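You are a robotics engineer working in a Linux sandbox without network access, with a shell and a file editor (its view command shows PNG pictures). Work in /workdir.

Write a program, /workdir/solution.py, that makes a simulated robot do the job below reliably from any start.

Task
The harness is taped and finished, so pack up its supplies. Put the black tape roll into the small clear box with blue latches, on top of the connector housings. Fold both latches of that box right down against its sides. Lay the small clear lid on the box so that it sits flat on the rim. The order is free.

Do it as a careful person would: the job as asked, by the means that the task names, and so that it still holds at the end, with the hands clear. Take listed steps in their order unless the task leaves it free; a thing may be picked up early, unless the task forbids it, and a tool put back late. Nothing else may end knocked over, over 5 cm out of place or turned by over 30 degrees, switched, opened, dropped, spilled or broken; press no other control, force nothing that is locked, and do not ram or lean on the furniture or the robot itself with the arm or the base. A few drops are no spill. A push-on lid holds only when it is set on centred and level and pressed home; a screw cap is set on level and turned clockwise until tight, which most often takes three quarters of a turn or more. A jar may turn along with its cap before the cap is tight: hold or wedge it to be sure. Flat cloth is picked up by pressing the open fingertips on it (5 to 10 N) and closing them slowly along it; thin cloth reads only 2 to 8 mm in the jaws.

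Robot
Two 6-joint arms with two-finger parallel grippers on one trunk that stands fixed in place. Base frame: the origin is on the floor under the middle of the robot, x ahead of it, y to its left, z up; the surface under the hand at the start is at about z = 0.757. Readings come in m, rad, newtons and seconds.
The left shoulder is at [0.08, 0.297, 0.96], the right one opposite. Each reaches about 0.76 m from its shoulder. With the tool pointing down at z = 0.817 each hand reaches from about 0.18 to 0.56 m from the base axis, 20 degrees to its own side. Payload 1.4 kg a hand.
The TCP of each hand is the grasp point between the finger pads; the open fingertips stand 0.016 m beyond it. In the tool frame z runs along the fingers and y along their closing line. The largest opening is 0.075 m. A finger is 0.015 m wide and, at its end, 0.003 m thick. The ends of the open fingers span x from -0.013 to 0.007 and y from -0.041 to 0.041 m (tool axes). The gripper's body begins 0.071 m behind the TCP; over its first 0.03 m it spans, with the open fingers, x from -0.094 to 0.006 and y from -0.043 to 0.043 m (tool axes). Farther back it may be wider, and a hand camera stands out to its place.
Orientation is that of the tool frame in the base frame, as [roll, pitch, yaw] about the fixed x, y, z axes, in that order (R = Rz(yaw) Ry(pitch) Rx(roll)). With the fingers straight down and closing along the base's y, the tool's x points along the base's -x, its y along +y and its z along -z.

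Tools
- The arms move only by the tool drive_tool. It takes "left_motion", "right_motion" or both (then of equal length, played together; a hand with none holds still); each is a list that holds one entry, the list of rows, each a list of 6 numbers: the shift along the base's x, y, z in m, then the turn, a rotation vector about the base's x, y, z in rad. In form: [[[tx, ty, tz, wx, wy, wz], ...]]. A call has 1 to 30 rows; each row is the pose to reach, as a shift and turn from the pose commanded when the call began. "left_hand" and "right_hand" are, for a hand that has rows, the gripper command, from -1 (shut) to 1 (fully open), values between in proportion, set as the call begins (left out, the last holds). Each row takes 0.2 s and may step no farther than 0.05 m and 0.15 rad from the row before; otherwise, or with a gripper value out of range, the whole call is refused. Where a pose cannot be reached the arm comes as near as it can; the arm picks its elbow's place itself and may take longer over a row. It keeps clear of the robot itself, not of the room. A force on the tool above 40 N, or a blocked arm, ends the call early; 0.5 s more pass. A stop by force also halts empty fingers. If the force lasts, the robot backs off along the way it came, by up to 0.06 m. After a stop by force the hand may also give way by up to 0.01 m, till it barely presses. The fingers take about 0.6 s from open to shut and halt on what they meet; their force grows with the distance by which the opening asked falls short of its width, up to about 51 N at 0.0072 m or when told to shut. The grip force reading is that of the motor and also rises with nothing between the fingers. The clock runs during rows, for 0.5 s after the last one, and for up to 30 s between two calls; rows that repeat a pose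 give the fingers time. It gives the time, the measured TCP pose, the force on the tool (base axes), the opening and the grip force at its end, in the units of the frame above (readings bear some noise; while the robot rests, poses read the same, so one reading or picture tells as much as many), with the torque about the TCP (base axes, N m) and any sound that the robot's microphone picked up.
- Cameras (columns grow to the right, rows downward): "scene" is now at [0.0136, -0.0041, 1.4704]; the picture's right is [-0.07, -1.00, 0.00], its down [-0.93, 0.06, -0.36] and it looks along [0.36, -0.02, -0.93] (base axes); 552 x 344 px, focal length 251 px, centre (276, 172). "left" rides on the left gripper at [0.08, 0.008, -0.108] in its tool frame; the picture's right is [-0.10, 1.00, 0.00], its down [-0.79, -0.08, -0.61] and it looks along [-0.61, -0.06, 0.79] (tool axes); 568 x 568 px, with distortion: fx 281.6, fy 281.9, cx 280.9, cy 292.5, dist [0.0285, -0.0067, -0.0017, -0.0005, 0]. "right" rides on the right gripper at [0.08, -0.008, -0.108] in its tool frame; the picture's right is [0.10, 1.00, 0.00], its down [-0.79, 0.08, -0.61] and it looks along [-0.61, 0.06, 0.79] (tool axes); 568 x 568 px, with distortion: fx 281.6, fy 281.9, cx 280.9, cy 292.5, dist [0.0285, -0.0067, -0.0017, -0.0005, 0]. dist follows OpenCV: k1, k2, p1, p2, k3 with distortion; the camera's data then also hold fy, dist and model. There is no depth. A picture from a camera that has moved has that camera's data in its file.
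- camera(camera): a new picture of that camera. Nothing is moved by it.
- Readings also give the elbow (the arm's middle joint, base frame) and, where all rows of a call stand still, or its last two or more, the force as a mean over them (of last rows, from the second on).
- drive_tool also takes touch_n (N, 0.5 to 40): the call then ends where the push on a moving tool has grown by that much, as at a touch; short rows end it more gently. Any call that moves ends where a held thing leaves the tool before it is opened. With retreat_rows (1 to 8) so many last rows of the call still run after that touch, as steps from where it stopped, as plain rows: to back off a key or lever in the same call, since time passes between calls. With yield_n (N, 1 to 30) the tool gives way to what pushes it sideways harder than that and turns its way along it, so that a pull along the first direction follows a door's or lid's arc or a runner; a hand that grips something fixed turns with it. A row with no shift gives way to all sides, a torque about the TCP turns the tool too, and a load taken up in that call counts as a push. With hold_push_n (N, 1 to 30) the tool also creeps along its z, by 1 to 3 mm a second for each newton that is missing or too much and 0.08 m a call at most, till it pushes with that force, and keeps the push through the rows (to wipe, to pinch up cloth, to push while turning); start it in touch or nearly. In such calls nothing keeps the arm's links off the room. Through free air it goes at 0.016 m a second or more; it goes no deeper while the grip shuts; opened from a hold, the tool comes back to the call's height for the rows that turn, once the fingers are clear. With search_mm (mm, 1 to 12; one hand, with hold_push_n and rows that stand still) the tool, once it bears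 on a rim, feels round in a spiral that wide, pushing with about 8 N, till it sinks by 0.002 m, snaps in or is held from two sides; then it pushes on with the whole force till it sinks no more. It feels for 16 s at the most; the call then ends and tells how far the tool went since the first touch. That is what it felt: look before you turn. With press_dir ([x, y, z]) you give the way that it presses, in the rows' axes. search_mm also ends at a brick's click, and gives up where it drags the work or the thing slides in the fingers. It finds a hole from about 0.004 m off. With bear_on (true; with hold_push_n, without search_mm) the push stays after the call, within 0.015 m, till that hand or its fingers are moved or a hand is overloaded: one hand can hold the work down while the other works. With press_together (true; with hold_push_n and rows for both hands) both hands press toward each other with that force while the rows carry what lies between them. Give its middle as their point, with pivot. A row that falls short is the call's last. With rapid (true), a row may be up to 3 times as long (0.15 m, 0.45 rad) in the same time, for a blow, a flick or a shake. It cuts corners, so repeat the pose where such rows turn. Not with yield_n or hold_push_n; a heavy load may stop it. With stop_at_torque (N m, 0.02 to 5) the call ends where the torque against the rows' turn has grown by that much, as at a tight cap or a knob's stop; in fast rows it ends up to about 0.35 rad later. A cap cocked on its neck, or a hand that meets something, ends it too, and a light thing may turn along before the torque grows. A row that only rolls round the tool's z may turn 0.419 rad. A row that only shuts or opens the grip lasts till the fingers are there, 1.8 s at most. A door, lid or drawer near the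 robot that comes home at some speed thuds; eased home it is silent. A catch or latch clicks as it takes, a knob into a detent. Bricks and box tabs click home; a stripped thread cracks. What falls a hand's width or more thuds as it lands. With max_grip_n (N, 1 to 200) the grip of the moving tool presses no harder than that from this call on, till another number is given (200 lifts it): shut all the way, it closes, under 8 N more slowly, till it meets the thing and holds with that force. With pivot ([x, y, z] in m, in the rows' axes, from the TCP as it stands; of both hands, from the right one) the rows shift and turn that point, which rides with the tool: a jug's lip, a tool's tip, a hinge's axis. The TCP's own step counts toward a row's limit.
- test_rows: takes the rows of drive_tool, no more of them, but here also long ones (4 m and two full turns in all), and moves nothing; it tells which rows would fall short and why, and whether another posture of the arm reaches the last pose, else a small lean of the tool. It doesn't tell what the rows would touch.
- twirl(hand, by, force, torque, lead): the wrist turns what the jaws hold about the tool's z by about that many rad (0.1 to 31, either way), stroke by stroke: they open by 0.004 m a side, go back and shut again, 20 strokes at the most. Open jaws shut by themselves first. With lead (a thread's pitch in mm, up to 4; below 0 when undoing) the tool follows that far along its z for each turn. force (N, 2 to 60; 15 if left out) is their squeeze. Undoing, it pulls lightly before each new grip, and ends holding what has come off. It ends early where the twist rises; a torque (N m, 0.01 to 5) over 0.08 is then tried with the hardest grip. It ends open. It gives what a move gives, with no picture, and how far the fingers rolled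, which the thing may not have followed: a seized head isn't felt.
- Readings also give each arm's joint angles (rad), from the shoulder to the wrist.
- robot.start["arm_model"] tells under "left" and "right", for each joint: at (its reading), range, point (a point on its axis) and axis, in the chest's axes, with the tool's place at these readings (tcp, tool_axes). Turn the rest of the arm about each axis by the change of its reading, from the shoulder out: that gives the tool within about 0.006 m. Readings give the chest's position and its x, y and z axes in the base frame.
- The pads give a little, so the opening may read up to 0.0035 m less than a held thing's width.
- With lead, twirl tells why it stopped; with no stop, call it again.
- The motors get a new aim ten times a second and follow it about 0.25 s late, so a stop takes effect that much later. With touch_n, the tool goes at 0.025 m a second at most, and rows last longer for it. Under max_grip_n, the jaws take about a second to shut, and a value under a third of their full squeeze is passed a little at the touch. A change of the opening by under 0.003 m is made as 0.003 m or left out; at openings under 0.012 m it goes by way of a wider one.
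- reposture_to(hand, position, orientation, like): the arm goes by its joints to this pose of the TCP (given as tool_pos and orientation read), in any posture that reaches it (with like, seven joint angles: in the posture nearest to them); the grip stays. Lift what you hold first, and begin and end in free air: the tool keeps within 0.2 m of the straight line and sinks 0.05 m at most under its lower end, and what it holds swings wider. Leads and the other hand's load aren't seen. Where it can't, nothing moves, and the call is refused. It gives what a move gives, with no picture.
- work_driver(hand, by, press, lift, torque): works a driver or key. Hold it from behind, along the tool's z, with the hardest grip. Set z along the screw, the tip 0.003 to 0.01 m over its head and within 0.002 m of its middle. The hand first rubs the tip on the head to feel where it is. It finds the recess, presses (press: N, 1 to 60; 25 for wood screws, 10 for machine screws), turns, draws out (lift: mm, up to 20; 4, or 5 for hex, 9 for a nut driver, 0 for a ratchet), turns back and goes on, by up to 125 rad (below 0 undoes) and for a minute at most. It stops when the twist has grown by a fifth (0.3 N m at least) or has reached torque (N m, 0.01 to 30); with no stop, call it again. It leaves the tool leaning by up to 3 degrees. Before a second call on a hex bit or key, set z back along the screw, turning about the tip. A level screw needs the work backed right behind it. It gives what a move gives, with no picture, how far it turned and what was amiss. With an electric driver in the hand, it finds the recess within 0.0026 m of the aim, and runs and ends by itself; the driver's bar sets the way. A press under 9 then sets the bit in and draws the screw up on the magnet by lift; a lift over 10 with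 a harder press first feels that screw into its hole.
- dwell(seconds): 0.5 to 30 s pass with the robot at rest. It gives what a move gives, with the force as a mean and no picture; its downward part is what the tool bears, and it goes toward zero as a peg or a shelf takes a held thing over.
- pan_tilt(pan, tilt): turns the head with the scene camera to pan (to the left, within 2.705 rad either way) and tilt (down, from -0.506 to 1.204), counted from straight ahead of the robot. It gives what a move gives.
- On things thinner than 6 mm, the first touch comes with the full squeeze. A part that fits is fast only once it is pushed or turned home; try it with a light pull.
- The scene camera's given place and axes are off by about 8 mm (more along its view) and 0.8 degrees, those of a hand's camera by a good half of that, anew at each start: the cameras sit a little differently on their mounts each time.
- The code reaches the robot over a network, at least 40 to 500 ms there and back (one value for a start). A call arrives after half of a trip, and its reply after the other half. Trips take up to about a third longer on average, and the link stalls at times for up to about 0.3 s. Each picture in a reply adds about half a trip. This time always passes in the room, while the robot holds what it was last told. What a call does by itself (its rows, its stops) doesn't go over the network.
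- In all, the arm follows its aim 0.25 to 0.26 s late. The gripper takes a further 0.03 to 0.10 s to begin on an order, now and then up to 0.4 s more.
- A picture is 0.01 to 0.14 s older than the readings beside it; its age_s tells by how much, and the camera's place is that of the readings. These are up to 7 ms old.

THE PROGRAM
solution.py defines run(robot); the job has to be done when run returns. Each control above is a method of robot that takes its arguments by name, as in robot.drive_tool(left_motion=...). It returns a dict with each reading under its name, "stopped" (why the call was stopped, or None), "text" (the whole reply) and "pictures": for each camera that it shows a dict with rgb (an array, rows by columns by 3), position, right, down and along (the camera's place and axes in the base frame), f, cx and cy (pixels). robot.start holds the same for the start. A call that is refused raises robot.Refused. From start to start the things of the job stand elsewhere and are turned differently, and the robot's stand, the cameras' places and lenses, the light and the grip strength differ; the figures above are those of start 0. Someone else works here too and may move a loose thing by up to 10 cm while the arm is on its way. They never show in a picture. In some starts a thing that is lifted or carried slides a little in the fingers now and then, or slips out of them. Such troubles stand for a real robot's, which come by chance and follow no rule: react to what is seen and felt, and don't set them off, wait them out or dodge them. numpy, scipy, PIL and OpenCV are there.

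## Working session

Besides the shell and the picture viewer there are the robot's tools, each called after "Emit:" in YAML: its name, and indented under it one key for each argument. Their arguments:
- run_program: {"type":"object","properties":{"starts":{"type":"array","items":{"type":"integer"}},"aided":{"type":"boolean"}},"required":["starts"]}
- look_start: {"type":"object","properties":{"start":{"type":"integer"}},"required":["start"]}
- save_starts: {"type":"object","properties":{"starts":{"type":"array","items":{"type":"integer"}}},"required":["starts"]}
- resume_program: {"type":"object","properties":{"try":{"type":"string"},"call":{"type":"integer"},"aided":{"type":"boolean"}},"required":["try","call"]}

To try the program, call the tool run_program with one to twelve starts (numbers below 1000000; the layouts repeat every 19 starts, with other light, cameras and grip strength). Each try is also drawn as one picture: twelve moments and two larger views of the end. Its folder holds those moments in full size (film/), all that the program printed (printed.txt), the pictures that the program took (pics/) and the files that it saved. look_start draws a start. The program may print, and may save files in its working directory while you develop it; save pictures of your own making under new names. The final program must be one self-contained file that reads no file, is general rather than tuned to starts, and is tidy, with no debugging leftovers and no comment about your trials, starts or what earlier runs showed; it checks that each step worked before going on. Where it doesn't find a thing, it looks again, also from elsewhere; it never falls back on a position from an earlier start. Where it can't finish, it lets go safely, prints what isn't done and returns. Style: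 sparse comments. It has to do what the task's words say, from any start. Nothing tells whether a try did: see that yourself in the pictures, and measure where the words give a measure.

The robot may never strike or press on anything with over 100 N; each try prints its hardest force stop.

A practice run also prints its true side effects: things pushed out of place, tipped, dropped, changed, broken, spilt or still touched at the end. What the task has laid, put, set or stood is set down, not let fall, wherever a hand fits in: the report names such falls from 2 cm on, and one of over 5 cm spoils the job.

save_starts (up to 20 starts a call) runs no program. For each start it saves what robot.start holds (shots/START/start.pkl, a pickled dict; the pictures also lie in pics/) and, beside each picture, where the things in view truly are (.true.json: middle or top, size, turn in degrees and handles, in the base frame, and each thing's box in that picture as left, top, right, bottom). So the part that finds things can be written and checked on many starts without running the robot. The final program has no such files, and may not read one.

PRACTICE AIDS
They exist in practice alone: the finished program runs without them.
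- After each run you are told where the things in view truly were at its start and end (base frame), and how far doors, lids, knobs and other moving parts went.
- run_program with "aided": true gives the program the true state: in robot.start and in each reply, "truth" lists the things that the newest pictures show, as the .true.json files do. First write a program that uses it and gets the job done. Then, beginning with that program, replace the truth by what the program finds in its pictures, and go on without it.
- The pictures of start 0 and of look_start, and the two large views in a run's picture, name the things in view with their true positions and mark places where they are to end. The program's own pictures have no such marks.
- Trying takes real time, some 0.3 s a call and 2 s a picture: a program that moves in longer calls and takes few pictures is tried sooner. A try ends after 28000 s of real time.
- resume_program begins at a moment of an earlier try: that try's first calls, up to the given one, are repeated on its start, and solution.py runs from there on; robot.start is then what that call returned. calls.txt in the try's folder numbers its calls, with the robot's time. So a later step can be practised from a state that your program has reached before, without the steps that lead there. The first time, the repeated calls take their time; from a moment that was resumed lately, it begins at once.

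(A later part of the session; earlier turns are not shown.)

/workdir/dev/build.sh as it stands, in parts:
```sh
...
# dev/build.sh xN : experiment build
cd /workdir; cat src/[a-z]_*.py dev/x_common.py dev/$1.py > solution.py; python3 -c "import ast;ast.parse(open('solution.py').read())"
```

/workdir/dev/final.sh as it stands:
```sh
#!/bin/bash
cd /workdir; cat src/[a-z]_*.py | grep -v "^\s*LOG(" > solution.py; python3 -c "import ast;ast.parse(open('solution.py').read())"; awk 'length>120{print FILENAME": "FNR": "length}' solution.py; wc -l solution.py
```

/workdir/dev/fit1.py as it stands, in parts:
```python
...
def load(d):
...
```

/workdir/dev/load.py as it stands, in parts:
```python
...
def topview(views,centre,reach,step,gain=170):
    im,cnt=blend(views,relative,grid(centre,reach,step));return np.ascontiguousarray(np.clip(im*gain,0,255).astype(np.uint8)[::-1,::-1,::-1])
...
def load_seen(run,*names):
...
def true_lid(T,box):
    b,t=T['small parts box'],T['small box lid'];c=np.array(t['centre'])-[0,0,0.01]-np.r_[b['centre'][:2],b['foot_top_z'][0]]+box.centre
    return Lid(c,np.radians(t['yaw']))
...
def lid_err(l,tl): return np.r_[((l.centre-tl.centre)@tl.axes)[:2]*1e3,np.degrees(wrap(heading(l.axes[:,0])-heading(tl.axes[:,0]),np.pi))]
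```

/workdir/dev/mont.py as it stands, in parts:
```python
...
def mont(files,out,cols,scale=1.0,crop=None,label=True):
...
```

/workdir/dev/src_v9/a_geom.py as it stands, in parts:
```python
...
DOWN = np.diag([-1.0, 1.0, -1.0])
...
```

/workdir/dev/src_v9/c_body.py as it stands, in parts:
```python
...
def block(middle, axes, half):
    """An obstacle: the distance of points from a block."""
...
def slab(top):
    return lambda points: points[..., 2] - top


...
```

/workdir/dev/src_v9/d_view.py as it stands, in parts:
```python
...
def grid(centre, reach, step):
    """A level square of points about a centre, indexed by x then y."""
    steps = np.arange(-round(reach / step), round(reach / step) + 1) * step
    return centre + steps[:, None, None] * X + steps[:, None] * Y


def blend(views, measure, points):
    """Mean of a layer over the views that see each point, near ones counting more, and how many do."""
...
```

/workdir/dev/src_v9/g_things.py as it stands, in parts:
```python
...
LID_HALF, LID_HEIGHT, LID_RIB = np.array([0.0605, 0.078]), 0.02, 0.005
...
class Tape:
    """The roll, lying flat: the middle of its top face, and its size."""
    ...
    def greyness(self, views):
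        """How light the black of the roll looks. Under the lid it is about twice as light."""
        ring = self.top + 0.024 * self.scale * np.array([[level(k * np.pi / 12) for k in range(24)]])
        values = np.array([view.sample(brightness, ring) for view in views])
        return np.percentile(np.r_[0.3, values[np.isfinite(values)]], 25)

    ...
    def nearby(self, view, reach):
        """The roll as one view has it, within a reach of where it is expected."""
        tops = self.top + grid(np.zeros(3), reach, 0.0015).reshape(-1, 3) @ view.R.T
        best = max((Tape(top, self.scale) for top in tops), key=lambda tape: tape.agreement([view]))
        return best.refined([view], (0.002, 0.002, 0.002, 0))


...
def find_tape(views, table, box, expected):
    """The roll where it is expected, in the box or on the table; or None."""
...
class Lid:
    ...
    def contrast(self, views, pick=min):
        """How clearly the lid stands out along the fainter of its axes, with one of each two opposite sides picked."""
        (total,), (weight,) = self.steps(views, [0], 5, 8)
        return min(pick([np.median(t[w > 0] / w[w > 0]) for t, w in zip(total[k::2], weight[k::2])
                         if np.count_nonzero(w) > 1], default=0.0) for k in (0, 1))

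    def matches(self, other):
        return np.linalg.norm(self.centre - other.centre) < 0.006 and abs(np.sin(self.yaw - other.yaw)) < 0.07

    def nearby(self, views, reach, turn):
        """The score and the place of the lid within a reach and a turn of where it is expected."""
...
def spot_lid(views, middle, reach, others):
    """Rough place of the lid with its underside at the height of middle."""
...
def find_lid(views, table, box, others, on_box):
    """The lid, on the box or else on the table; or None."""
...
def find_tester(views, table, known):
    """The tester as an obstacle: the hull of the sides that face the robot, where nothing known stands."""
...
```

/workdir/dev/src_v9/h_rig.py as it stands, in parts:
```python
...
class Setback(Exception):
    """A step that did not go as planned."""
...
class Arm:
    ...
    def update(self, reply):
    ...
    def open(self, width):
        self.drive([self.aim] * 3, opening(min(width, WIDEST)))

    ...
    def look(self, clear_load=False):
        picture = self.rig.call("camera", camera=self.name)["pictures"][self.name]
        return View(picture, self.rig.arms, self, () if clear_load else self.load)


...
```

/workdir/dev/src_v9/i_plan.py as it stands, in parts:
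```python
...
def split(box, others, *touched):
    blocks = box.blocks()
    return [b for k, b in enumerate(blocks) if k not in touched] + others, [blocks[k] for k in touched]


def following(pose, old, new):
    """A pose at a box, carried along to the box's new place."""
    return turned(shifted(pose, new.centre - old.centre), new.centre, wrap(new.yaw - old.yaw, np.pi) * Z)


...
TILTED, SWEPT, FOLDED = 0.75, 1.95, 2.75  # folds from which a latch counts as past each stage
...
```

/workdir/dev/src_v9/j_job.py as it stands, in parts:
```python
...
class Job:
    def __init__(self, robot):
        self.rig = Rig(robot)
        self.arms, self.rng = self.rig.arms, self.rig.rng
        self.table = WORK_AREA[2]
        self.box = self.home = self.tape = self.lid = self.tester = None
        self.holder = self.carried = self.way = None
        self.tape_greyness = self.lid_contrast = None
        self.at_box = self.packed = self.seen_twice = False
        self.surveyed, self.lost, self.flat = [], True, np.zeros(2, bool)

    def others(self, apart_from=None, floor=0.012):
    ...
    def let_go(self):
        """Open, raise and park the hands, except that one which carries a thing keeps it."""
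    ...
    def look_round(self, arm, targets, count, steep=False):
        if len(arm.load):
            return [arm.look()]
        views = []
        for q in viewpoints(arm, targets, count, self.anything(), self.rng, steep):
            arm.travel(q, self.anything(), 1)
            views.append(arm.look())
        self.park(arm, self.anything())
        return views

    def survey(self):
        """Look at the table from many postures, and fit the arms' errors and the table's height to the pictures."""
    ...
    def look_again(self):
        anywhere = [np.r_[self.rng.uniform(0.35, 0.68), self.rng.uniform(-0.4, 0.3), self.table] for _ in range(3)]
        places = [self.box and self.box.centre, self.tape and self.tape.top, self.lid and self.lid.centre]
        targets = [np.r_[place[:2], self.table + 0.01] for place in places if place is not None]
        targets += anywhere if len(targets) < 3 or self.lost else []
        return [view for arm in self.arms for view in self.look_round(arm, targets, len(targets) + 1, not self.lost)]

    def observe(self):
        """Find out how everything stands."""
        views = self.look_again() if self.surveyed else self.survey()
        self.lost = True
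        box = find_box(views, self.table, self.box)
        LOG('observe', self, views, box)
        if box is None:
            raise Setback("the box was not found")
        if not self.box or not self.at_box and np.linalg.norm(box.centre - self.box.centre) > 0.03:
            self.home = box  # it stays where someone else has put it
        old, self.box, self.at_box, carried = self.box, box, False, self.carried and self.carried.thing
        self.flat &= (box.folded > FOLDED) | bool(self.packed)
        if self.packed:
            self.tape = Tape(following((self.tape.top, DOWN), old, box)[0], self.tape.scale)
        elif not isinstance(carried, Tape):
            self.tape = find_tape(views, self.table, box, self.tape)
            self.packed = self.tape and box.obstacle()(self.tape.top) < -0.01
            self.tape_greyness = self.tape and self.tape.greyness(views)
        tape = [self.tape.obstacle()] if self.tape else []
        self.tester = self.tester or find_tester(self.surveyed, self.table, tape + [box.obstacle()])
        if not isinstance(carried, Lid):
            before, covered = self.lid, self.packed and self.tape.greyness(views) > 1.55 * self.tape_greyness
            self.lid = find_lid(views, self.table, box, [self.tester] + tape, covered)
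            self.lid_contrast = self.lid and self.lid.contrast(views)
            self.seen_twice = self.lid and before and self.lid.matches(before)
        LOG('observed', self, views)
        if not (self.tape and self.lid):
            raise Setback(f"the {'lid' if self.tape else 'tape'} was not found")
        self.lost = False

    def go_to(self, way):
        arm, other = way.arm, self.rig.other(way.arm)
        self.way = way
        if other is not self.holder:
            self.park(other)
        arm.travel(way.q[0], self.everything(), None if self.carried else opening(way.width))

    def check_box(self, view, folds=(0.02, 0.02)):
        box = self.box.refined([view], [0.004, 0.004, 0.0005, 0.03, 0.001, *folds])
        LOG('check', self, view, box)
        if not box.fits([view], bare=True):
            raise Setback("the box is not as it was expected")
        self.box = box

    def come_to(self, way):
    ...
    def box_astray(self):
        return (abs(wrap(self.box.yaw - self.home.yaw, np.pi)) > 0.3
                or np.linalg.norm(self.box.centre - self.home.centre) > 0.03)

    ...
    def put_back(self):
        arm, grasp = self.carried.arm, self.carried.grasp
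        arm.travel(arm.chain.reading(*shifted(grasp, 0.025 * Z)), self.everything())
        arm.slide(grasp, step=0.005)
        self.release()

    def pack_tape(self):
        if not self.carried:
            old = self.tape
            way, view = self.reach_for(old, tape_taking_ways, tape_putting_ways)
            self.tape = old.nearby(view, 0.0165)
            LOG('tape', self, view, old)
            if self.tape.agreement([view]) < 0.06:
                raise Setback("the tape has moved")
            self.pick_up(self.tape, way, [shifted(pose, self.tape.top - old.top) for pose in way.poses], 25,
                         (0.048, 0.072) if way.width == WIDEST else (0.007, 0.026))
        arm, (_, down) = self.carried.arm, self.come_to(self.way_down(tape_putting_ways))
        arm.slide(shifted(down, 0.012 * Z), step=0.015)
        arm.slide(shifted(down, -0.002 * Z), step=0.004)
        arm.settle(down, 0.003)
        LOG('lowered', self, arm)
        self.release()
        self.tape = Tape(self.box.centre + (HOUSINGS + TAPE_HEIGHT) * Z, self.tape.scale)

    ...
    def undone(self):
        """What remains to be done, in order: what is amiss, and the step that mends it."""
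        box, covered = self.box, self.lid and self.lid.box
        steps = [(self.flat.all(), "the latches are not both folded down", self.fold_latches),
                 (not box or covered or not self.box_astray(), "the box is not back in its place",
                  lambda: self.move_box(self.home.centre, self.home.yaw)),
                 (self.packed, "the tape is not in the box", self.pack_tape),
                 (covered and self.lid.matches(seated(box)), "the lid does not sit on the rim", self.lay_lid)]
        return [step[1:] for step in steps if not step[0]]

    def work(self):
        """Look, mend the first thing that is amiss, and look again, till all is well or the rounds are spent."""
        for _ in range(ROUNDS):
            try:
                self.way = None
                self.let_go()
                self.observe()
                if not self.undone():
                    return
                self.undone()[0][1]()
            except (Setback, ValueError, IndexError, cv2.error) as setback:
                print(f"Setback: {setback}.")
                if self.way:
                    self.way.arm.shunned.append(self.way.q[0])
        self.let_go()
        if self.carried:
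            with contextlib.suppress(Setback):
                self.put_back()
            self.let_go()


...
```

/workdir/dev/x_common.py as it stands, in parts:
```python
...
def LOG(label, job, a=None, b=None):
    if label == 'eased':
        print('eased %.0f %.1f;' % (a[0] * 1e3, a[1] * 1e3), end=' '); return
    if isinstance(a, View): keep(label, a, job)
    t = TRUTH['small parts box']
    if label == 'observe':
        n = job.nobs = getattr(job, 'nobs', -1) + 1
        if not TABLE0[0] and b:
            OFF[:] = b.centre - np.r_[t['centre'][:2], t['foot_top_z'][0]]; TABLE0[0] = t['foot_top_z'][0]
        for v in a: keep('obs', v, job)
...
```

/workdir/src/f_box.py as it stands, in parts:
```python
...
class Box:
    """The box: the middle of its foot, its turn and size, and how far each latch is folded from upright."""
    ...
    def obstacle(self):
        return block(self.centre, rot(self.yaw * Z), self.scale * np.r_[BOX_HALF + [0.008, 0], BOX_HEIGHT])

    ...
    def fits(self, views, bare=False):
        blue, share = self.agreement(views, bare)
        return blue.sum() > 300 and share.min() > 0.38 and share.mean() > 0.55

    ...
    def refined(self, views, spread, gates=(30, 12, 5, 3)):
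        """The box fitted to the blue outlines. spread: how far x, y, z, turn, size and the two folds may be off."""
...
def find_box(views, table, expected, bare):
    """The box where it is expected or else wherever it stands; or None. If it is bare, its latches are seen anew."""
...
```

```bash
cd /workdir && python3 - <<'EOF'
p='src/j_job.py';s=open(p).read()
def rep(a,b):
    global s
    assert s.count(a)==1,a
    s=s.replace(a,b)
rep('''        if len(arm.load):
            return [arm.look()]
        views = []
''','''        views = []
''')
rep('''self.lid and self.lid.centre]
''','''self.lid and self.lid.centre]
        if self.carried:
            places = 3 * places[:1]
''')
rep('''        return [view for arm in self.arms for view in self.look_round(arm, targets, len(targets) + 1, not self.lost)]
''','''        free = [arm for arm in self.arms if not len(arm.load)]
        return [view for arm in free for view in self.look_round(arm, targets, len(targets) + 1, not self.lost)]
''')
a=s.index("    def observe(self):");b=s.index("    def go_to(")
s=s[:a]+'''    def observe_box(self, views):
        old, box = self.box, find_box(views, self.table, self.box, bare=not (self.packed or self.carried))
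        LOG('observe', self, views, box)
        if box is None:
            raise Setback("the box was not found")
        moved = np.linalg.norm(box.centre - old.centre) if old else np.inf
        if moved > 0.03 and not self.at_box:
            self.home = box  # it stays where someone else has put it
        if moved > 0.008:
            self.false_alarms = 0
        if self.packed:
            self.tape = Tape(following((self.tape.top, DOWN), old, box)[0], self.tape.scale)
        self.flat &= box.folded > FOLDED
        box.folded[self.flat] = np.pi
        self.box, self.at_box = box, False

    def observe_loose_things(self, views):
        if not self.packed:
            self.tape = find_tape(views, self.table, self.box, self.tape)
            self.packed = self.tape and self.box.obstacle()(self.tape.top) < -0.01
            self.tape_greyness = self.tape and self.tape.greyness(views)
        tape = [self.tape.obstacle()] if self.tape else []
        self.tester = self.tester or find_tester(self.surveyed, self.table, tape + [self.box.obstacle()])
        before, covered = self.lid, self.packed and self.tape.greyness(views) > 1.55 * self.tape_greyness
        self.lid = find_lid(views, self.table, self.box, [self.tester] + tape, covered)
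        self.lid_contrast = self.lid and self.lid.contrast(views)
        self.seen_twice = self.lid and before and self.lid.matches(before)
        LOG('observed', self, views)
        if not (self.tape and self.lid):
            raise Setback(f"the {'lid' if self.tape else 'tape'} was not found")

    def observe(self):
        """Find out how everything stands."""
        views = self.look_again() if self.surveyed else self.survey()
        self.lost = True
        self.observe_box(views)
        LOG('observed' if self.carried else 'nothing', self, views)
        if not self.carried:
            self.observe_loose_things(views)
        self.lost = False

'''+s[b:]
rep('''        box = self.box.refined([view], [0.004, 0.004, 0.0005, 0.03, 0.001, *folds])
        LOG('check', self, view, box)
        if not box.fits([view], bare=True):
            raise Setback("the box is not as it was expected")
        self.box = box
''','''        """Fit the box to one view. If that fails again after two full looks found the box unmoved, they prevail."""
        box = self.box.refined([view], [0.004, 0.004, 0.0005, 0.03, 0, *folds])
        LOG('check', self, view, box)
        if box.fits([view], bare=True):
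            self.box = box
        elif self.false_alarms < 2:
            self.false_alarms += 1
            raise Setback("the box is not as it was expected")
        else:
            self.false_alarms = 0
''')
rep('''        self.surveyed, self.lost, self.flat = [], True, np.zeros(2, bool)
''','''        self.surveyed, self.lost, self.flat, self.false_alarms = [], True, np.zeros(2, bool), 0
''')
rep('''                 (not box or covered or not self.box_astray(), "the box''','''                 (not box or covered or self.carried or not self.box_astray(), "the box''')
rep('''                self.let_go()
                self.observe()
                if not self.undone():
                    return
                self.undone()[0][1]()
''','''                self.let_go()
                if self.lost:
                    self.empty_hands()
                self.observe()
                if not self.undone():
                    return
                self.undone()[0][1]()
                self.false_alarms = 0
''')
rep('''        self.let_go()
        if self.carried:
            with contextlib.suppress(Setback):
                self.put_back()
            self.let_go()
''','''        self.let_go()
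        self.empty_hands()
''')
rep('''    def pack_tape(self):
''','''    def empty_hands(self):
        if self.carried:
            with contextlib.suppress(Setback):
                self.put_back()
            self.let_go()

    def pack_tape(self):
''')
open(p,'w').write(s)
p='dev/x_common.py';s=open(p).read()
s=s.replace("    if label == 'eased':","    if label == 'nothing': return\n    if label == 'eased':")
open(p,'w').write(s)
EOF
bash dev/final.sh; python3 dev/unused.py; bash dev/build.sh x12; df -h /workdir | tail -1; du -sh runs
```

```text
2016 solution.py
unused def run
unused attrs set()
undefined set()
/dev/vda        252G   15G   67G  19% /
13G	runs
```

Emit:
run_program:
  starts: [343,318,400,401,402,403,404,405]
  aided: true

```text
start 343: the program ran to its end; ended at 866 s after 431 calls; force stops 0; side effects: none; picture: runs/067_start343/film.png
truly, at the start (base frame, m): left latch of the small parts box middle [0.555, 0.182, 0.825], turned to 180.0 degrees (shut 0.0, open 180.0); right latch of the small parts box middle [0.436, 0.222, 0.825], turned to 180.0 degrees (shut 0.0, open 180.0); insulating tape middle [0.665, -0.026, 0.77], turned 11.0 degrees; small parts box middle [0.495, 0.202, 0.789], turned 161.0 degrees; small box lid middle [0.339, 0.052, 0.771], turned 57.0 degrees; small box rim top [0.495, 0.202, 0.816], turned 161.0 degrees; connector housing middle [0.481, 0.255, 0.77], turned 90.0 degrees; connector housing middle [0.452, 0.169, 0.77], turned 138.0 degrees; grey lead terminal farther from the olive bench middle [0.57, -0.094, 0.763], turned 170.0 degrees; connector housing middle [0.51, 0.246, 0.77], turned 68.0 degrees; connector housing middle [0.5, 0.217, 0.77], turned -180.0 degrees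; connector housing middle [0.49, 0.188, 0.77], turned 161.0 degrees; small plug housing middle [0.676, -0.374, 0.768], turned -135.0 degrees; connector housing middle [0.481, 0.159, 0.77], turned -130.0 degrees; connector housing middle [0.539, 0.236, 0.77], turned 162.0 degrees; connector housing middle [0.529, 0.207, 0.77], turned 50.0 degrees
truly, at the end (base frame, m): left latch of the small parts box middle [0.559, 0.184, 0.796], turned to -0.0 degrees (shut 0.0, open 180.0); right latch of the small parts box middle [0.436, 0.226, 0.796], turned to -0.0 degrees (shut 0.0, open 180.0); insulating tape middle [0.493, 0.183, 0.784], turned 65.0 degrees; small parts box middle [0.498, 0.205, 0.789], turned 161.0 degrees; small box lid middle [0.496, 0.206, 0.826], turned -19.0 degrees; small box rim top [0.498, 0.205, 0.816], turned 161.0 degrees; small black harness plug middle [0.546, 0.379, 0.764], turned 136.0 degrees; connector housing middle [0.487, 0.258, 0.77], turned 89.0 degrees; connector housing middle [0.475, 0.229, 0.77], turned -102.0 degrees; connector housing middle [0.467, 0.201, 0.77], turned -91.0 degrees
truly, parts that move: left latch of the small parts box turns from 0 (shut) to 180 (open) degrees: 180 at the start, -0 to 180 on the way, -0 at the end; right latch of the small parts box turns from 0 (shut) to 180 (open) degrees: 180 at the start, -0 to 180 on the way, -0 at the end; tester power switch turns from -22 (shut) to 22 (open) degrees: -22 at the start, -22 to -22 on the way, -22 at the end; test button slides from 0 (shut) to 4 (open) mm: -0 at the start, -0 to -0 on the way, -0 at the end
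['the lid was not found.', 'the lid is not where it was seen.'] []  lid 2 -0 z 65 yaw 0 tilt 0

start 318: the simulator could not run this start; take another

start 400: the program ran to its end; ended at 843 s after 433 calls; force stops 0; side effects: none; picture: runs/067_start400/film.png
truly, at the start (base frame, m): left latch of the small parts box middle [0.555, 0.182, 0.825], turned to 180.0 degrees (shut 0.0, open 180.0); right latch of the small parts box middle [0.436, 0.222, 0.825], turned to 180.0 degrees (shut 0.0, open 180.0); insulating tape middle [0.665, -0.026, 0.77], turned 11.0 degrees; small parts box middle [0.495, 0.202, 0.789], turned 161.0 degrees; small box lid middle [0.339, 0.052, 0.771], turned 57.0 degrees; small box rim top [0.495, 0.202, 0.816], turned 161.0 degrees; connector housing middle [0.462, 0.198, 0.77], turned -90.0 degrees; connector housing middle [0.452, 0.169, 0.77], turned 138.0 degrees; connector housing middle [0.471, 0.227, 0.77], turned -100.0 degrees; connector housing middle [0.481, 0.255, 0.77], turned 90.0 degrees; connector housing middle [0.49, 0.188, 0.77], turned 161.0 degrees; connector housing middle [0.481, 0.159, 0.77], turned -130.0 degrees; connector housing middle [0.5, 0.217, 0.77], turned -180.0 degrees; connector housing middle [0.51, 0.246, 0.77], turned 68.0 degrees; connector housing middle [0.519, 0.178, 0.77], turned -40.0 degrees; connector housing middle [0.51, 0.149, 0.77], turned -85.0 degrees
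truly, at the end (base frame, m): left latch of the small parts box middle [0.56, 0.18, 0.796], turned to -0.0 degrees (shut 0.0, open 180.0); right latch of the small parts box middle [0.437, 0.222, 0.796], turned to -0.0 degrees (shut 0.0, open 180.0); insulating tape middle [0.492, 0.173, 0.784], turned 62.0 degrees; small parts box middle [0.498, 0.201, 0.789], turned 161.0 degrees; small box lid middle [0.496, 0.202, 0.826], turned -19.0 degrees; small box rim top [0.498, 0.201, 0.816], turned 161.0 degrees; connector housing middle [0.485, 0.255, 0.77], turned 90.0 degrees; connector housing middle [0.475, 0.227, 0.77], turned -99.0 degrees; connector housing middle [0.466, 0.198, 0.77], turned -91.0 degrees
truly, parts that move: left latch of the small parts box turns from 0 (shut) to 180 (open) degrees: 180 at the start, -0 to 180 on the way, -0 at the end; right latch of the small parts box turns from 0 (shut) to 180 (open) degrees: 180 at the start, -0 to 180 on the way, -0 at the end; tester power switch turns from -22 (shut) to 22 (open) degrees: -22 at the start, -22 to -22 on the way, -22 at the end; test button slides from 0 (shut) to 4 (open) mm: -0 at the start, -0 to -0 on the way, -0 at the end
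['the box has moved.'] []  lid 2 -0 z 65 yaw 0 tilt 0

start 401: the program ran to its end; ended at 865 s after 431 calls; force stops 0; side effects: none; picture: runs/067_start401/film.png
truly, at the start (base frame, m): left latch of the small parts box middle [0.535, 0.155, 0.82], turned to 180.0 degrees (shut 0.0, open 180.0); right latch of the small parts box middle [0.455, 0.057, 0.82], turned to 180.0 degrees (shut 0.0, open 180.0); insulating tape middle [0.474, -0.172, 0.765], turned 116.0 degrees; small parts box middle [0.495, 0.106, 0.784], turned -129.0 degrees; small box lid middle [0.326, -0.115, 0.767], turned 142.0 degrees; small box rim top [0.495, 0.106, 0.811], turned -129.0 degrees; connector housing middle [0.441, 0.112, 0.765], turned 159.0 degrees; connector housing middle [0.46, 0.135, 0.765], turned 137.0 degrees; connector housing middle [0.479, 0.159, 0.765], turned -129.0 degrees; connector housing middle [0.464, 0.092, 0.765], turned -31.0 degrees; connector housing middle [0.484, 0.116, 0.765], turned -110.0 degrees; connector housing middle [0.503, 0.139, 0.765], turned 119.0 degrees; connector housing middle [0.488, 0.073, 0.765], turned -20.0 degrees; connector housing middle [0.507, 0.096, 0.765], turned -130.0 degrees; connector housing middle [0.527, 0.12, 0.765], turned 29.0 degrees; grey lead terminal farther from the olive bench middle [0.551, -0.209, 0.758], turned 164.0 degrees
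truly, at the end (base frame, m): left latch of the small parts box middle [0.553, 0.137, 0.791], turned to -0.0 degrees (shut 0.0, open 180.0); right latch of the small parts box middle [0.445, 0.065, 0.791], turned to -0.0 degrees (shut 0.0, open 180.0); insulating tape middle [0.497, 0.1, 0.779], turned 103.0 degrees; small parts box middle [0.499, 0.101, 0.784], turned -146.0 degrees; small box lid middle [0.496, 0.101, 0.822], turned -147.0 degrees; small box rim top [0.499, 0.101, 0.811], turned -146.0 degrees
truly, parts that move: left latch of the small parts box turns from 0 (shut) to 180 (open) degrees: 180 at the start, -0 to 180 on the way, -0 at the end; right latch of the small parts box turns from 0 (shut) to 180 (open) degrees: 180 at the start, -0 to 180 on the way, -0 at the end; tester power switch turns from -22 (shut) to 22 (open) degrees: -22 at the start, -22 to -22 on the way, -22 at the end; test button slides from 0 (shut) to 4 (open) mm: -0 at the start, -0 to -0 on the way, -0 at the end
['a thing slipped from the right hand.', 'a thing slipped from the left hand.'] []  lid 2 -2 z 65 yaw -1 tilt 0

start 402: the program ran to its end; ended at 800 s after 388 calls; force stops 0; side effects: none; picture: runs/067_start402/film.png
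truly, at the start (base frame, m): left latch of the small parts box middle [0.605, 0.087, 0.833], turned to 180.0 degrees (shut 0.0, open 180.0); right latch of the small parts box middle [0.485, 0.124, 0.833], turned to 180.0 degrees (shut 0.0, open 180.0); insulating tape middle [0.638, -0.168, 0.778], turned -126.0 degrees; small parts box middle [0.545, 0.105, 0.796], turned 163.0 degrees; small box lid middle [0.357, -0.04, 0.779], turned 84.0 degrees; small box rim top [0.545, 0.105, 0.824], turned 163.0 degrees; connector housing middle [0.511, 0.1, 0.778], turned -88.0 degrees; connector housing middle [0.502, 0.071, 0.778], turned 140.0 degrees; connector housing middle [0.52, 0.129, 0.778], turned -99.0 degrees; connector housing middle [0.529, 0.158, 0.778], turned 91.0 degrees; connector housing middle [0.54, 0.091, 0.778], turned 162.0 degrees; connector housing middle [0.531, 0.062, 0.778], turned -128.0 degrees; connector housing middle [0.55, 0.12, 0.778], turned -178.0 degrees; connector housing middle [0.559, 0.149, 0.778], turned 70.0 degrees; connector housing middle [0.57, 0.082, 0.778], turned -39.0 degrees; connector housing middle [0.561, 0.052, 0.778], turned -83.0 degrees
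truly, at the end (base frame, m): left latch of the small parts box middle [0.611, 0.09, 0.803], turned to -0.0 degrees (shut 0.0, open 180.0); right latch of the small parts box middle [0.487, 0.13, 0.803], turned to -0.0 degrees (shut 0.0, open 180.0); insulating tape middle [0.558, 0.106, 0.792], turned -65.0 degrees; small parts box middle [0.549, 0.11, 0.796], turned 162.0 degrees; small box lid middle [0.548, 0.11, 0.834], turned 162.0 degrees; small box rim top [0.549, 0.11, 0.824], turned 162.0 degrees
truly, parts that move: left latch of the small parts box turns from 0 (shut) to 180 (open) degrees: 180 at the start, -0 to 180 on the way, -0 at the end; right latch of the small parts box turns from 0 (shut) to 180 (open) degrees: 180 at the start, -0 to 180 on the way, -0 at the end; tester power switch turns from -22 (shut) to 22 (open) degrees: -22 at the start, -22 to -22 on the way, -22 at the end; test button slides from 0 (shut) to 4 (open) mm: -0 at the start, -0 to -0 on the way, -0 at the end
[] []  lid 1 0 z 65 yaw 0 tilt 0

start 403: the program ran to its end; ended at 1353 s after 680 calls; force stops 0; side effects: none; picture: runs/067_start403/film.png
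truly, at the start (base frame, m): left latch of the small parts box middle [0.481, 0.146, 0.829], turned to 180.0 degrees (shut 0.0, open 180.0); right latch of the small parts box middle [0.533, 0.031, 0.829], turned to 180.0 degrees (shut 0.0, open 180.0); insulating tape middle [0.54, -0.1, 0.775], turned -14.0 degrees; small parts box middle [0.507, 0.088, 0.793], turned -65.0 degrees; small box lid middle [0.396, -0.247, 0.775], turned 168.0 degrees; small box rim top [0.507, 0.088, 0.82], turned -65.0 degrees; connector housing middle [0.478, 0.042, 0.774], turned -137.0 degrees; connector housing middle [0.465, 0.069, 0.774], turned -159.0 degrees; connector housing middle [0.452, 0.097, 0.774], turned -65.0 degrees; connector housing middle [0.506, 0.054, 0.774], turned 33.0 degrees; connector housing middle [0.493, 0.082, 0.774], turned -46.0 degrees; connector housing middle [0.48, 0.11, 0.774], turned -177.0 degrees; connector housing middle [0.533, 0.067, 0.774], turned 44.0 degrees; connector housing middle [0.521, 0.095, 0.774], turned -66.0 degrees; connector housing middle [0.508, 0.122, 0.774], turned 93.0 degrees; connector housing middle [0.561, 0.08, 0.774], turned -89.0 degrees
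truly, at the end (base frame, m): left latch of the small parts box middle [0.477, 0.142, 0.8], turned to -0.0 degrees (shut 0.0, open 180.0); right latch of the small parts box middle [0.535, 0.025, 0.8], turned to -0.0 degrees (shut 0.0, open 180.0); insulating tape middle [0.5, 0.085, 0.788], turned -43.0 degrees; small parts box middle [0.506, 0.083, 0.793], turned -64.0 degrees; small box lid middle [0.509, 0.083, 0.83], turned 116.0 degrees; small box rim top [0.506, 0.083, 0.82], turned -64.0 degrees
truly, parts that move: left latch of the small parts box turns from 0 (shut) to 180 (open) degrees: 180 at the start, -0 to 180 on the way, -0 at the end; right latch of the small parts box turns from 0 (shut) to 180 (open) degrees: 180 at the start, -0 to 180 on the way, -0 at the end; tester power switch turns from -22 (shut) to 22 (open) degrees: -22 at the start, -22 to -22 on the way, -22 at the end; test button slides from 0 (shut) to 4 (open) mm: -0 at the start, -0 to -0 on the way, -0 at the end
['the lid was not found.', 'the lid was not found.', 'the lid was not found.', 'the lid was not found.', 'the lid was not found.', 'the lid was not found.', 'the lid was not found.', 'the lid was not found.', 'the lid was not found.', 'the lid was not found.', 'the lid was not found.', 'the lid was not found.'] []  lid 1 3 z 65 yaw 0 tilt 0

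start 404: the program ran to its end; ended at 557 s after 319 calls; force stops 0; side effects: none; picture: runs/067_start404/film.png
truly, at the start (base frame, m): left latch of the small parts box middle [0.561, 0.076, 0.83], turned to 180.0 degrees (shut 0.0, open 180.0); right latch of the small parts box middle [0.495, -0.031, 0.83], turned to 180.0 degrees (shut 0.0, open 180.0); insulating tape middle [0.586, -0.164, 0.775], turned 112.0 degrees; small parts box middle [0.528, 0.022, 0.794], turned -122.0 degrees; small box lid middle [0.415, -0.149, 0.777], turned 133.0 degrees; small box rim top [0.528, 0.022, 0.821], turned -122.0 degrees; connector housing middle [0.473, 0.021, 0.775], turned 166.0 degrees; connector housing middle [0.499, 0.005, 0.775], turned -23.0 degrees; connector housing middle [0.489, 0.047, 0.775], turned 145.0 degrees; connector housing middle [0.525, -0.012, 0.775], turned -13.0 degrees; connector housing middle [0.515, 0.03, 0.775], turned -103.0 degrees; connector housing middle [0.505, 0.072, 0.775], turned -121.0 degrees; grey lead terminal farther from the olive bench middle [0.519, -0.213, 0.768], turned 166.0 degrees; connector housing middle [0.551, -0.028, 0.775], turned -145.0 degrees; connector housing middle [0.541, 0.014, 0.775], turned -122.0 degrees; connector housing middle [0.531, 0.056, 0.775], turned 127.0 degrees
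truly, at the end (base frame, m): left latch of the small parts box middle [0.565, 0.078, 0.801], turned to -0.0 degrees (shut 0.0, open 180.0); right latch of the small parts box middle [0.493, -0.031, 0.801], turned to -0.0 degrees (shut 0.0, open 180.0); insulating tape middle [0.526, 0.02, 0.789], turned 127.0 degrees; small parts box middle [0.529, 0.023, 0.794], turned -123.0 degrees; small box lid middle [0.529, 0.022, 0.832], turned -123.0 degrees; small box rim top [0.529, 0.023, 0.821], turned -123.0 degrees
truly, parts that move: left latch of the small parts box turns from 0 (shut) to 180 (open) degrees: 180 at the start, -0 to 180 on the way, -0 at the end; right latch of the small parts box turns from 0 (shut) to 180 (open) degrees: 180 at the start, -0 to 180 on the way, -0 at the end; tester power switch turns from -22 (shut) to 22 (open) degrees: -22 at the start, -22 to -22 on the way, -22 at the end; test button slides from 0 (shut) to 4 (open) mm: -0 at the start, -0 to -0 on the way, -0 at the end
[] []  lid 1 1 z 65 yaw 0 tilt 0

start 405: the program ran to its end; ended at 846 s after 388 calls; force stops 0; side effects: none; picture: runs/067_start405/film.png
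truly, at the start (base frame, m): left latch of the small parts box middle [0.558, -0.036, 0.814], turned to 180.0 degrees (shut 0.0, open 180.0); right latch of the small parts box middle [0.459, -0.114, 0.814], turned to 180.0 degrees (shut 0.0, open 180.0); insulating tape middle [0.43, -0.342, 0.759], turned 21.0 degrees; small parts box middle [0.508, -0.075, 0.778], turned -142.0 degrees; small box lid middle [0.354, -0.142, 0.76], turned -49.0 degrees; small box rim top [0.508, -0.075, 0.805], turned -142.0 degrees; grey lead terminal farther from the olive bench middle [0.496, -0.312, 0.752], turned 159.0 degrees; connector housing middle [0.456, -0.058, 0.759], turned 146.0 degrees; connector housing middle [0.48, -0.039, 0.759], turned 125.0 degrees; connector housing middle [0.475, -0.082, 0.759], turned -43.0 degrees; connector housing middle [0.504, -0.02, 0.759], turned -141.0 degrees; connector housing middle [0.513, -0.13, 0.759], turned -165.0 degrees; connector housing middle [0.499, -0.063, 0.759], turned -123.0 degrees; connector housing middle [0.523, -0.044, 0.759], turned 107.0 degrees; tester power switch middle [0.598, -0.373, 0.827], turned to -22.0 degrees (shut -22.0, open 22.0); connector housing middle [0.518, -0.087, 0.759], turned -142.0 degrees
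truly, at the end (base frame, m): left latch of the small parts box middle [0.562, -0.037, 0.784], turned to -0.0 degrees (shut 0.0, open 180.0); right latch of the small parts box middle [0.459, -0.117, 0.784], turned to -0.0 degrees (shut 0.0, open 180.0); insulating tape middle [0.51, -0.078, 0.773], turned 22.0 degrees; small parts box middle [0.511, -0.077, 0.778], turned -142.0 degrees; small box lid middle [0.512, -0.078, 0.815], turned -142.0 degrees; small box rim top [0.511, -0.077, 0.805], turned -142.0 degrees; small plug housing middle [0.546, -0.597, 0.767], turned 105.0 degrees; small plug housing middle [0.544, -0.608, 0.767], turned 156.0 degrees; grey lead terminal farther from the olive bench middle [0.496, -0.312, 0.752], turned 159.0 degrees; small plug housing middle [0.554, -0.616, 0.772], turned -174.0 degrees; small plug housing middle [0.556, -0.584, 0.758], turned 38.0 degrees; small plug housing middle [0.567, -0.606, 0.772], turned -146.0 degrees; small plug housing middle [0.57, -0.582, 0.762], turned -75.0 degrees
truly, parts that move: left latch of the small parts box turns from 0 (shut) to 180 (open) degrees: 180 at the start, -0 to 180 on the way, -0 at the end; right latch of the small parts box turns from 0 (shut) to 180 (open) degrees: 180 at the start, -0 to 180 on the way, -0 at the end; tester power switch turns from -22 (shut) to 22 (open) degrees: -22 at the start, -22 to -22 on the way, -22 at the end; test button slides from 0 (shut) to 4 (open) mm: -0 at the start, -0 to -0 on the way, -0 at the end
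['the box is not as it was expected.', 'a thing slipped from the right hand.'] []  lid -0 1 z 65 yaw 0 tilt 0
```

```bash
cd /workdir && grep -v "SNAPSHOT" runs/067_start403/log.txt | grep "^  tape\|^lid\|^tape\|^home" | cut -c1-170 | head -24; echo; grep -v "SNAPSHOT" runs/067_start400/log.txt | grep -A4 "^tape" | cut -c1-170 | head -6;  echo; grep -v "SNAPSHOT" runs/067_start343/log.txt | grep -B1 "Setback" | cut -c1-170
cat > dev/t97.py <<'EOF'
exec(open('/workdir/dev/load.py').read())
np.set_printoptions(precision=2)
run=sys.argv[1];ims=[]
for n in map(int,sys.argv[2:]):
    S=[s for s in load_seen(run,'obs%d'%n) if s[0]=='obs'];V=[s[1] for s in S];T,O,D=S[-1][2:]
    box=Box(None,0);box.__dict__.update(D['job']['box'][1]);table=D['job']['table']
    tester=find_tester([],table,[slab(0)])
    for c,v in zip(tester.__closure__,D['tester']): c.cell_contents=v
    tape=Tape(**D['job']['tape'][1])
    tl=true_lid(T,box)
    l0=spot_lid(V,np.r_[0.45,-0.05,table],0.4,[tester,tape.obstacle(),box.obstacle()]);sc,l=l0.nearby(V,0.008,0.08)
    st,lt=tl.nearby(V,0.008,0.08)
    print(n,len(V),'spot',lid_err(l,tl),'score %.2f contrast %.2f'%(sc,l.contrast(V)),'| at true',lid_err(lt,tl),'%.2f %.2f'%(st,lt.contrast(V)))
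    c=tl.centre+0.01*Z
    ims.append(topview(V,c,0.14,0.001))
    t=blend(V,tint,grid(c,0.14,0.001))[0];ims.append(cv2.cvtColor(np.clip(t*80+100,0,255).astype(np.uint8)[::-1,::-1],cv2.COLOR_GRAY2BGR))
mont(ims[::2]+ims[1::2],'dev/a.png',len(ims)//2)
EOF
python3 dev/t97.py 067_start403 0 1 2 3 4 5
```

```text
  tape [0. 2. 6.] 0.20 lid [  1.   1. -10.] -0.1 0.32 0.14 | true tape 184 -50 z 10 yaw 51 tilt 0  lid 257 -242 z 10 yaw 53 tilt 0
  tape [0. 1. 6.] 0.24 lid None | true tape 179 -50 z 10 yaw 50 tilt 0  lid 248 -244 z 10 yaw 52 tilt 0
  tape [-1.  1.  7.] 0.17 lid None | true tape 179 -50 z 10 yaw 50 tilt 0  lid 248 -244 z 10 yaw 52 tilt 0
  tape [-1.  2.  7.] 0.15 lid None | true tape 179 -50 z 10 yaw 50 tilt 0  lid 248 -244 z 10 yaw 52 tilt 0
  tape [-0.  1.  7.] 0.19 lid None | true tape 179 -50 z 10 yaw 50 tilt 0  lid 248 -244 z 10 yaw 52 tilt 0
  tape [-0.  1.  7.] 0.21 lid None | true tape 179 -50 z 10 yaw 50 tilt 0  lid 248 -244 z 10 yaw 52 tilt 0
  tape [-0.  2.  8.] 0.19 lid None | true tape 179 -50 z 10 yaw 50 tilt 0  lid 248 -244 z 10 yaw 52 tilt 0
  tape [-0.  2.  6.] 0.16 lid None | true tape 179 -50 z 10 yaw 50 tilt 0  lid 248 -244 z 10 yaw 52 tilt 0
  tape [-0.  2.  7.] 0.18 lid [  1.   1. -10.] 1.6 0.32 0.34 | true tape 179 -50 z 10 yaw 50 tilt 0  lid 248 -244 z 10 yaw 52 tilt 0
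tape (array([-0.,  2.,  7.]), 0.154) (array([5., 0., 5.]), 0.187) tape 179 -50 z 10 yaw 50 tilt 0
  tape [-0.  1.  9.] 0.26 lid None | true tape -4 -5 z 23 yaw 21 tilt 0  lid 248 -244 z 10 yaw 52 tilt 0
  tape [-1. -1.  8.] 0.11 lid None | true tape -4 -5 z 23 yaw 21 tilt 0  lid 248 -244 z 10 yaw 52 tilt 0
  tape [-1.  1.  8.] 0.18 lid None | true tape -4 -5 z 23 yaw 21 tilt 0  lid 248 -244 z 10 yaw 52 tilt 0
  tape [-1.  1.  8.] 0.16 lid None | true tape -4 -5 z 23 yaw 21 tilt 0  lid 248 -244 z 10 yaw 52 tilt 0
  tape [-1.  0.  8.] 0.15 lid None | true tape -4 -5 z 23 yaw 21 tilt 0  lid 248 -244 z 10 yaw 52 tilt 0
  tape [-0.  0.  8.] 0.14 lid [ -0.  -2. -10.] 0.4 0.40 0.25 | true tape -4 -5 z 23 yaw 21 tilt 0  lid 248 -244 z 10 yaw 52 tilt 0
lid 2.79 (array([  3.,   0., -10.]), 0.0) (array([ -0.,  -2., -10.]), 0.4)
tape (array([0., 0., 8.]), 0.042) (array([-0.,  0.,  8.]), 0.027) tape -4 -5 z 23 yaw 21 tilt 0
home     r tipz 66.3  lid 1 3 z 67 yaw 0 tilt 1 w 5.1 F [-6. -3.  0.] | box [0.506, 0.083] -64.0 tilt 0
  tape [-0.  0.  8.] 0.06 lid [  1.  -1. -10.] 0.5 0.24 -0.39 | true tape -4 -5 z 23 yaw 21 tilt 0  lid 1 3 z 65 yaw 0 tilt 0

tape (array([-2., -1.,  7.]), -0.008) (array([8., 2., 5.]), 0.2) tape -231 161 z 9 yaw 30 tilt 0
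grasped  r tipz 9.8 tape -227 163 z 9 yaw 22 tilt 0 w 14.4 F [-4. -1. -0.] | box [0.499, 0.201] 161.0 tilt 0
chk err 3 -9 -0.8 folds 178 179 true 180 180 agree [0.62 0.63] box 499 201 161
lowered  r tipz 25.7 tape -2 29 z 25 yaw 81 tilt 1 w 14.4 F [ 2.  2. -1.] | box [0.499, 0.201] 161.0 tilt 0
obs4 8 err -0 -1 0.1 folds 177 177 true 180 180 agree [0.86 1.  ] box 499 201 161
--

  tape [-2. -0.  9.] 0.20 lid None | true tape -2 22 z 23 yaw 84 tilt 0  lid 101 196 z 10 yaw 76 tilt 0
Setback: the lid was not found.
--
lid -0.06 (array([  4.,  81., -10.]), 2.0) (array([  8.,  84., -10.]), 1.1)
Setback: the lid is not where it was seen.
0 27 spot [-0.6  -1.46 -0.12] score 0.30 contrast 0.14 | at true [-1.02 -1.99 -0.57] 0.29 0.14
1 8 spot [ 0.51 -2.22 -0.12] score 0.37 contrast -0.17 | at true [ 1.02 -1.99  0.57] 0.39 -0.14
2 12 spot [-1.34 -2.01 -0.12] score 0.28 contrast 0.07 | at true [-1.02 -1.99 -0.57] 0.29 0.07
3 12 spot [-1.38  0.42 -0.7 ] score 0.12 contrast -0.07 | at true [-1.  0.  0.] 0.15 -0.08
4 12 spot [-1.96 -2.08 -0.12] score 0.26 contrast 0.14 | at true [-1.98 -1.04  1.15] 0.29 0.21
5 12 spot [-1.46 -1.75  1.02] score 0.17 contrast -0.41 | at true [-2. -2.  0.] 0.16 -0.46
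```

View /workdir/dev/a.png

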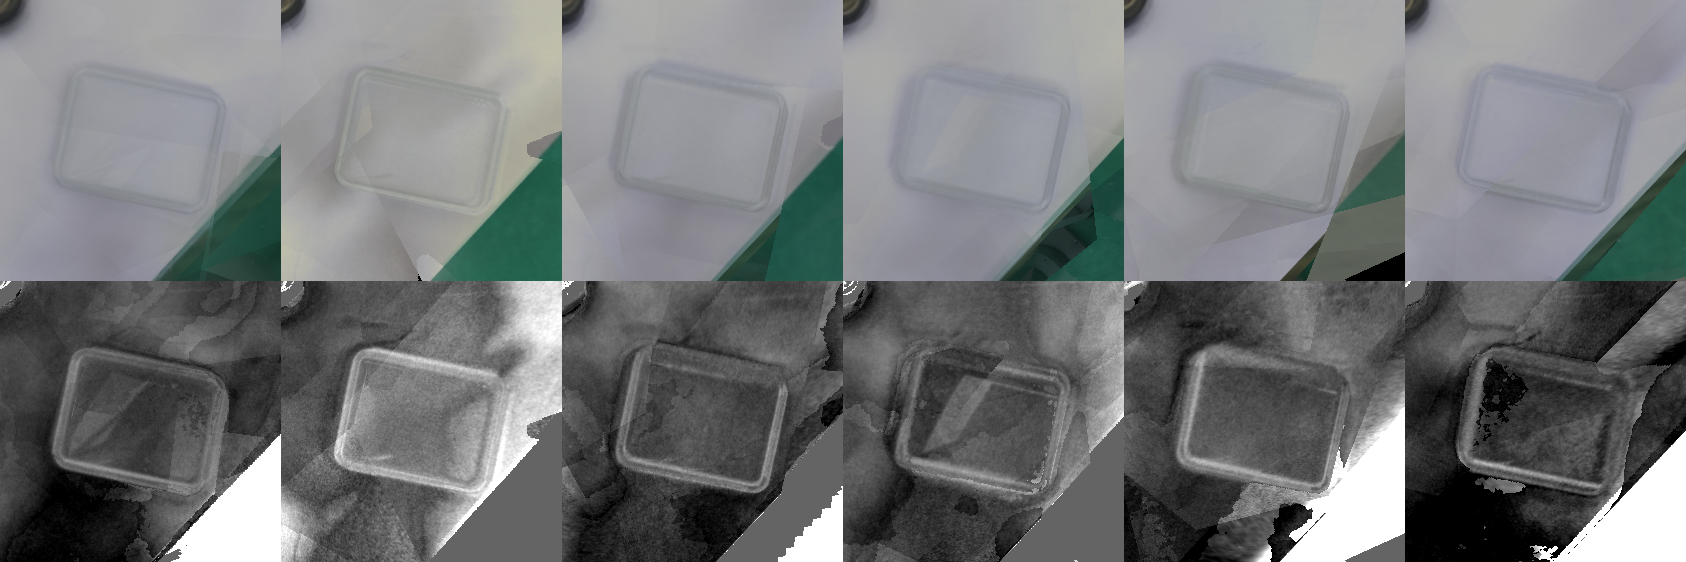

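```bash
cd /workdir && cat > dev/t98.py <<'EOF'
exec(open('/workdir/dev/load.py').read())
part=int(sys.argv[1]);cv2.setNumThreads(1)
runs=sorted(f.split('/')[1] for f in glob.glob('runs/*/obs0_seen.pkl'))
runs=[r for r in runs if int(r[:3])>=54][part::2]
_bm=best_match;M=[0]
def best_match(*a):
    r=_bm(*a); M[0]=r[0]; return r
out=[]
for run in runs:
  for n in range(22):
    if run in('066_start318','066_start343') and n>5: break
    S=[s for s in load_seen(run,'obs%d'%n) if s[0]=='obs']
    if not S: continue
    V=[s[1] for s in S];T,O,D=S[-1][2:]
    if len(V)<7 or T['small box lid']['centre'][2]-D['table0']>0.02 or not D['job'].get('tape') or not D['tester']: continue
    box=Box(None,0);box.__dict__.update(D['job']['box'][1]);table=D['job']['table']
    tester=find_tester([],table,[slab(0)])
    for c,v in zip(tester.__closure__,D['tester']): c.cell_contents=v
    tape=Tape(**D['job']['tape'][1]);tl=true_lid(T,box);row=[]
    for extra in ([],[block(tl.centre,tl.axes,np.r_[LID_HALF+0.025,0.1])]):
        l=spot_lid(V,np.r_[0.45,-0.05,table],0.4,[tester,tape.obstacle(),box.obstacle()]+extra);sc,l=l.nearby(V,0.008,0.08)
        row.append(np.r_[lid_err(l,tl),M[0],sc,l.contrast(V),l.contrast(V,max)])
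    out.append((run,n,*row))
pickle.dump(out,open(f'dev/lid_{part}.pkl','wb'))
EOF
cat > dev/t99.py <<'EOF'
import pickle,sys,numpy as np
np.set_printoptions(precision=2,suppress=True,linewidth=190)
L=sorted(sum((pickle.load(open(f'dev/lid_{p}.pkl','rb')) for p in (0,1)),[]),key=lambda o:o[:2])
good=lambda r: np.hypot(*r[:2])<7 and abs(r[2])<4
P=np.array([o[2] for o in L if good(o[2])]);N=np.array([o[3] for o in L])
print(len(L),len(P));print('pos',np.percentile(P[:,3:],[0,2,10,50],axis=0).T);print('neg',np.percentile(N[:,3:],[50,90,98,100],axis=0).T)
for o in L:
    if not good(o[2]): print('wrong',o[0],o[1],o[2])
for name,w in (('old',[0,1,1,0]),('match',[1,0,0,0]),('m+s',[1,1,0,0]),('m+2s',[1,2,0,0]),('s+max',[0,1,0,1]),('s+mean',[0,1,.5,.5]),('2s+mean',[0,2,.5,.5]),('all',[1,2,.5,.5]),('m+2s+max',[1,2,0,1])):
    p,n=np.sort(P[:,3:]@w),np.sort(N[:,3:]@w)[::-1];print(name,p[:6],n[:6])
EOF
export OMP_NUM_THREADS=1 OPENBLAS_NUM_THREADS=1
time (for p in 0 1; do python3 dev/t98.py $p & done; wait); python3 dev/t99.py
```

```text
198 196
pos [[ 0.24  0.37  0.63  0.97]
 [ 0.03  0.14  0.33  0.46]
 [-0.82 -0.2   0.37  0.8 ]
 [ 0.39  0.58  0.68  0.92]]
neg [[ 0.24  0.3   0.35  0.5 ]
 [ 0.03  0.13  0.2   0.27]
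 [-0.04  0.05  0.17  0.25]
 [ 0.07  0.43  0.95  1.  ]]
wrong 061_start210 1 [-4.51  9.3  -0.28  0.8   0.38  0.77  0.85]
wrong 067_start403 6 [ -1.56 -29.16  -0.7    0.43   0.03  -0.06  -0.01]
old [-0.79 -0.24 -0.18 -0.15 -0.05  0.03] [0.52 0.42 0.41 0.34 0.34 0.33]
match [0.24 0.34 0.36 0.37 0.37 0.38] [0.5  0.37 0.36 0.35 0.35 0.34]
m+s [0.41 0.44 0.47 0.53 0.55 0.6 ] [0.53 0.53 0.51 0.49 0.44 0.44]
m+2s [0.44 0.58 0.65 0.65 0.68 0.84] [0.8  0.74 0.68 0.65 0.65 0.63]
s+max [0.49 0.73 0.75 0.76 0.79 0.8 ] [1.2  1.17 1.17 1.15 1.12 1.06]
s+mean [-0.03  0.26  0.28  0.28  0.36  0.48] [0.82 0.81 0.73 0.66 0.65 0.63]
2s+mean [0.   0.37 0.4  0.45 0.5  0.61] [1.09 1.04 0.9  0.84 0.83 0.82]
all [0.38 0.74 0.81 0.98 1.03 1.11] [1.35 1.23 1.16 1.09 1.07 1.06]
m+2s+max [0.97 1.14 1.23 1.28 1.42 1.46] [1.65 1.62 1.61 1.59 1.55 1.5 ]
real	4m14.532s
user	7m0.204s
sys	0m13.589s
```

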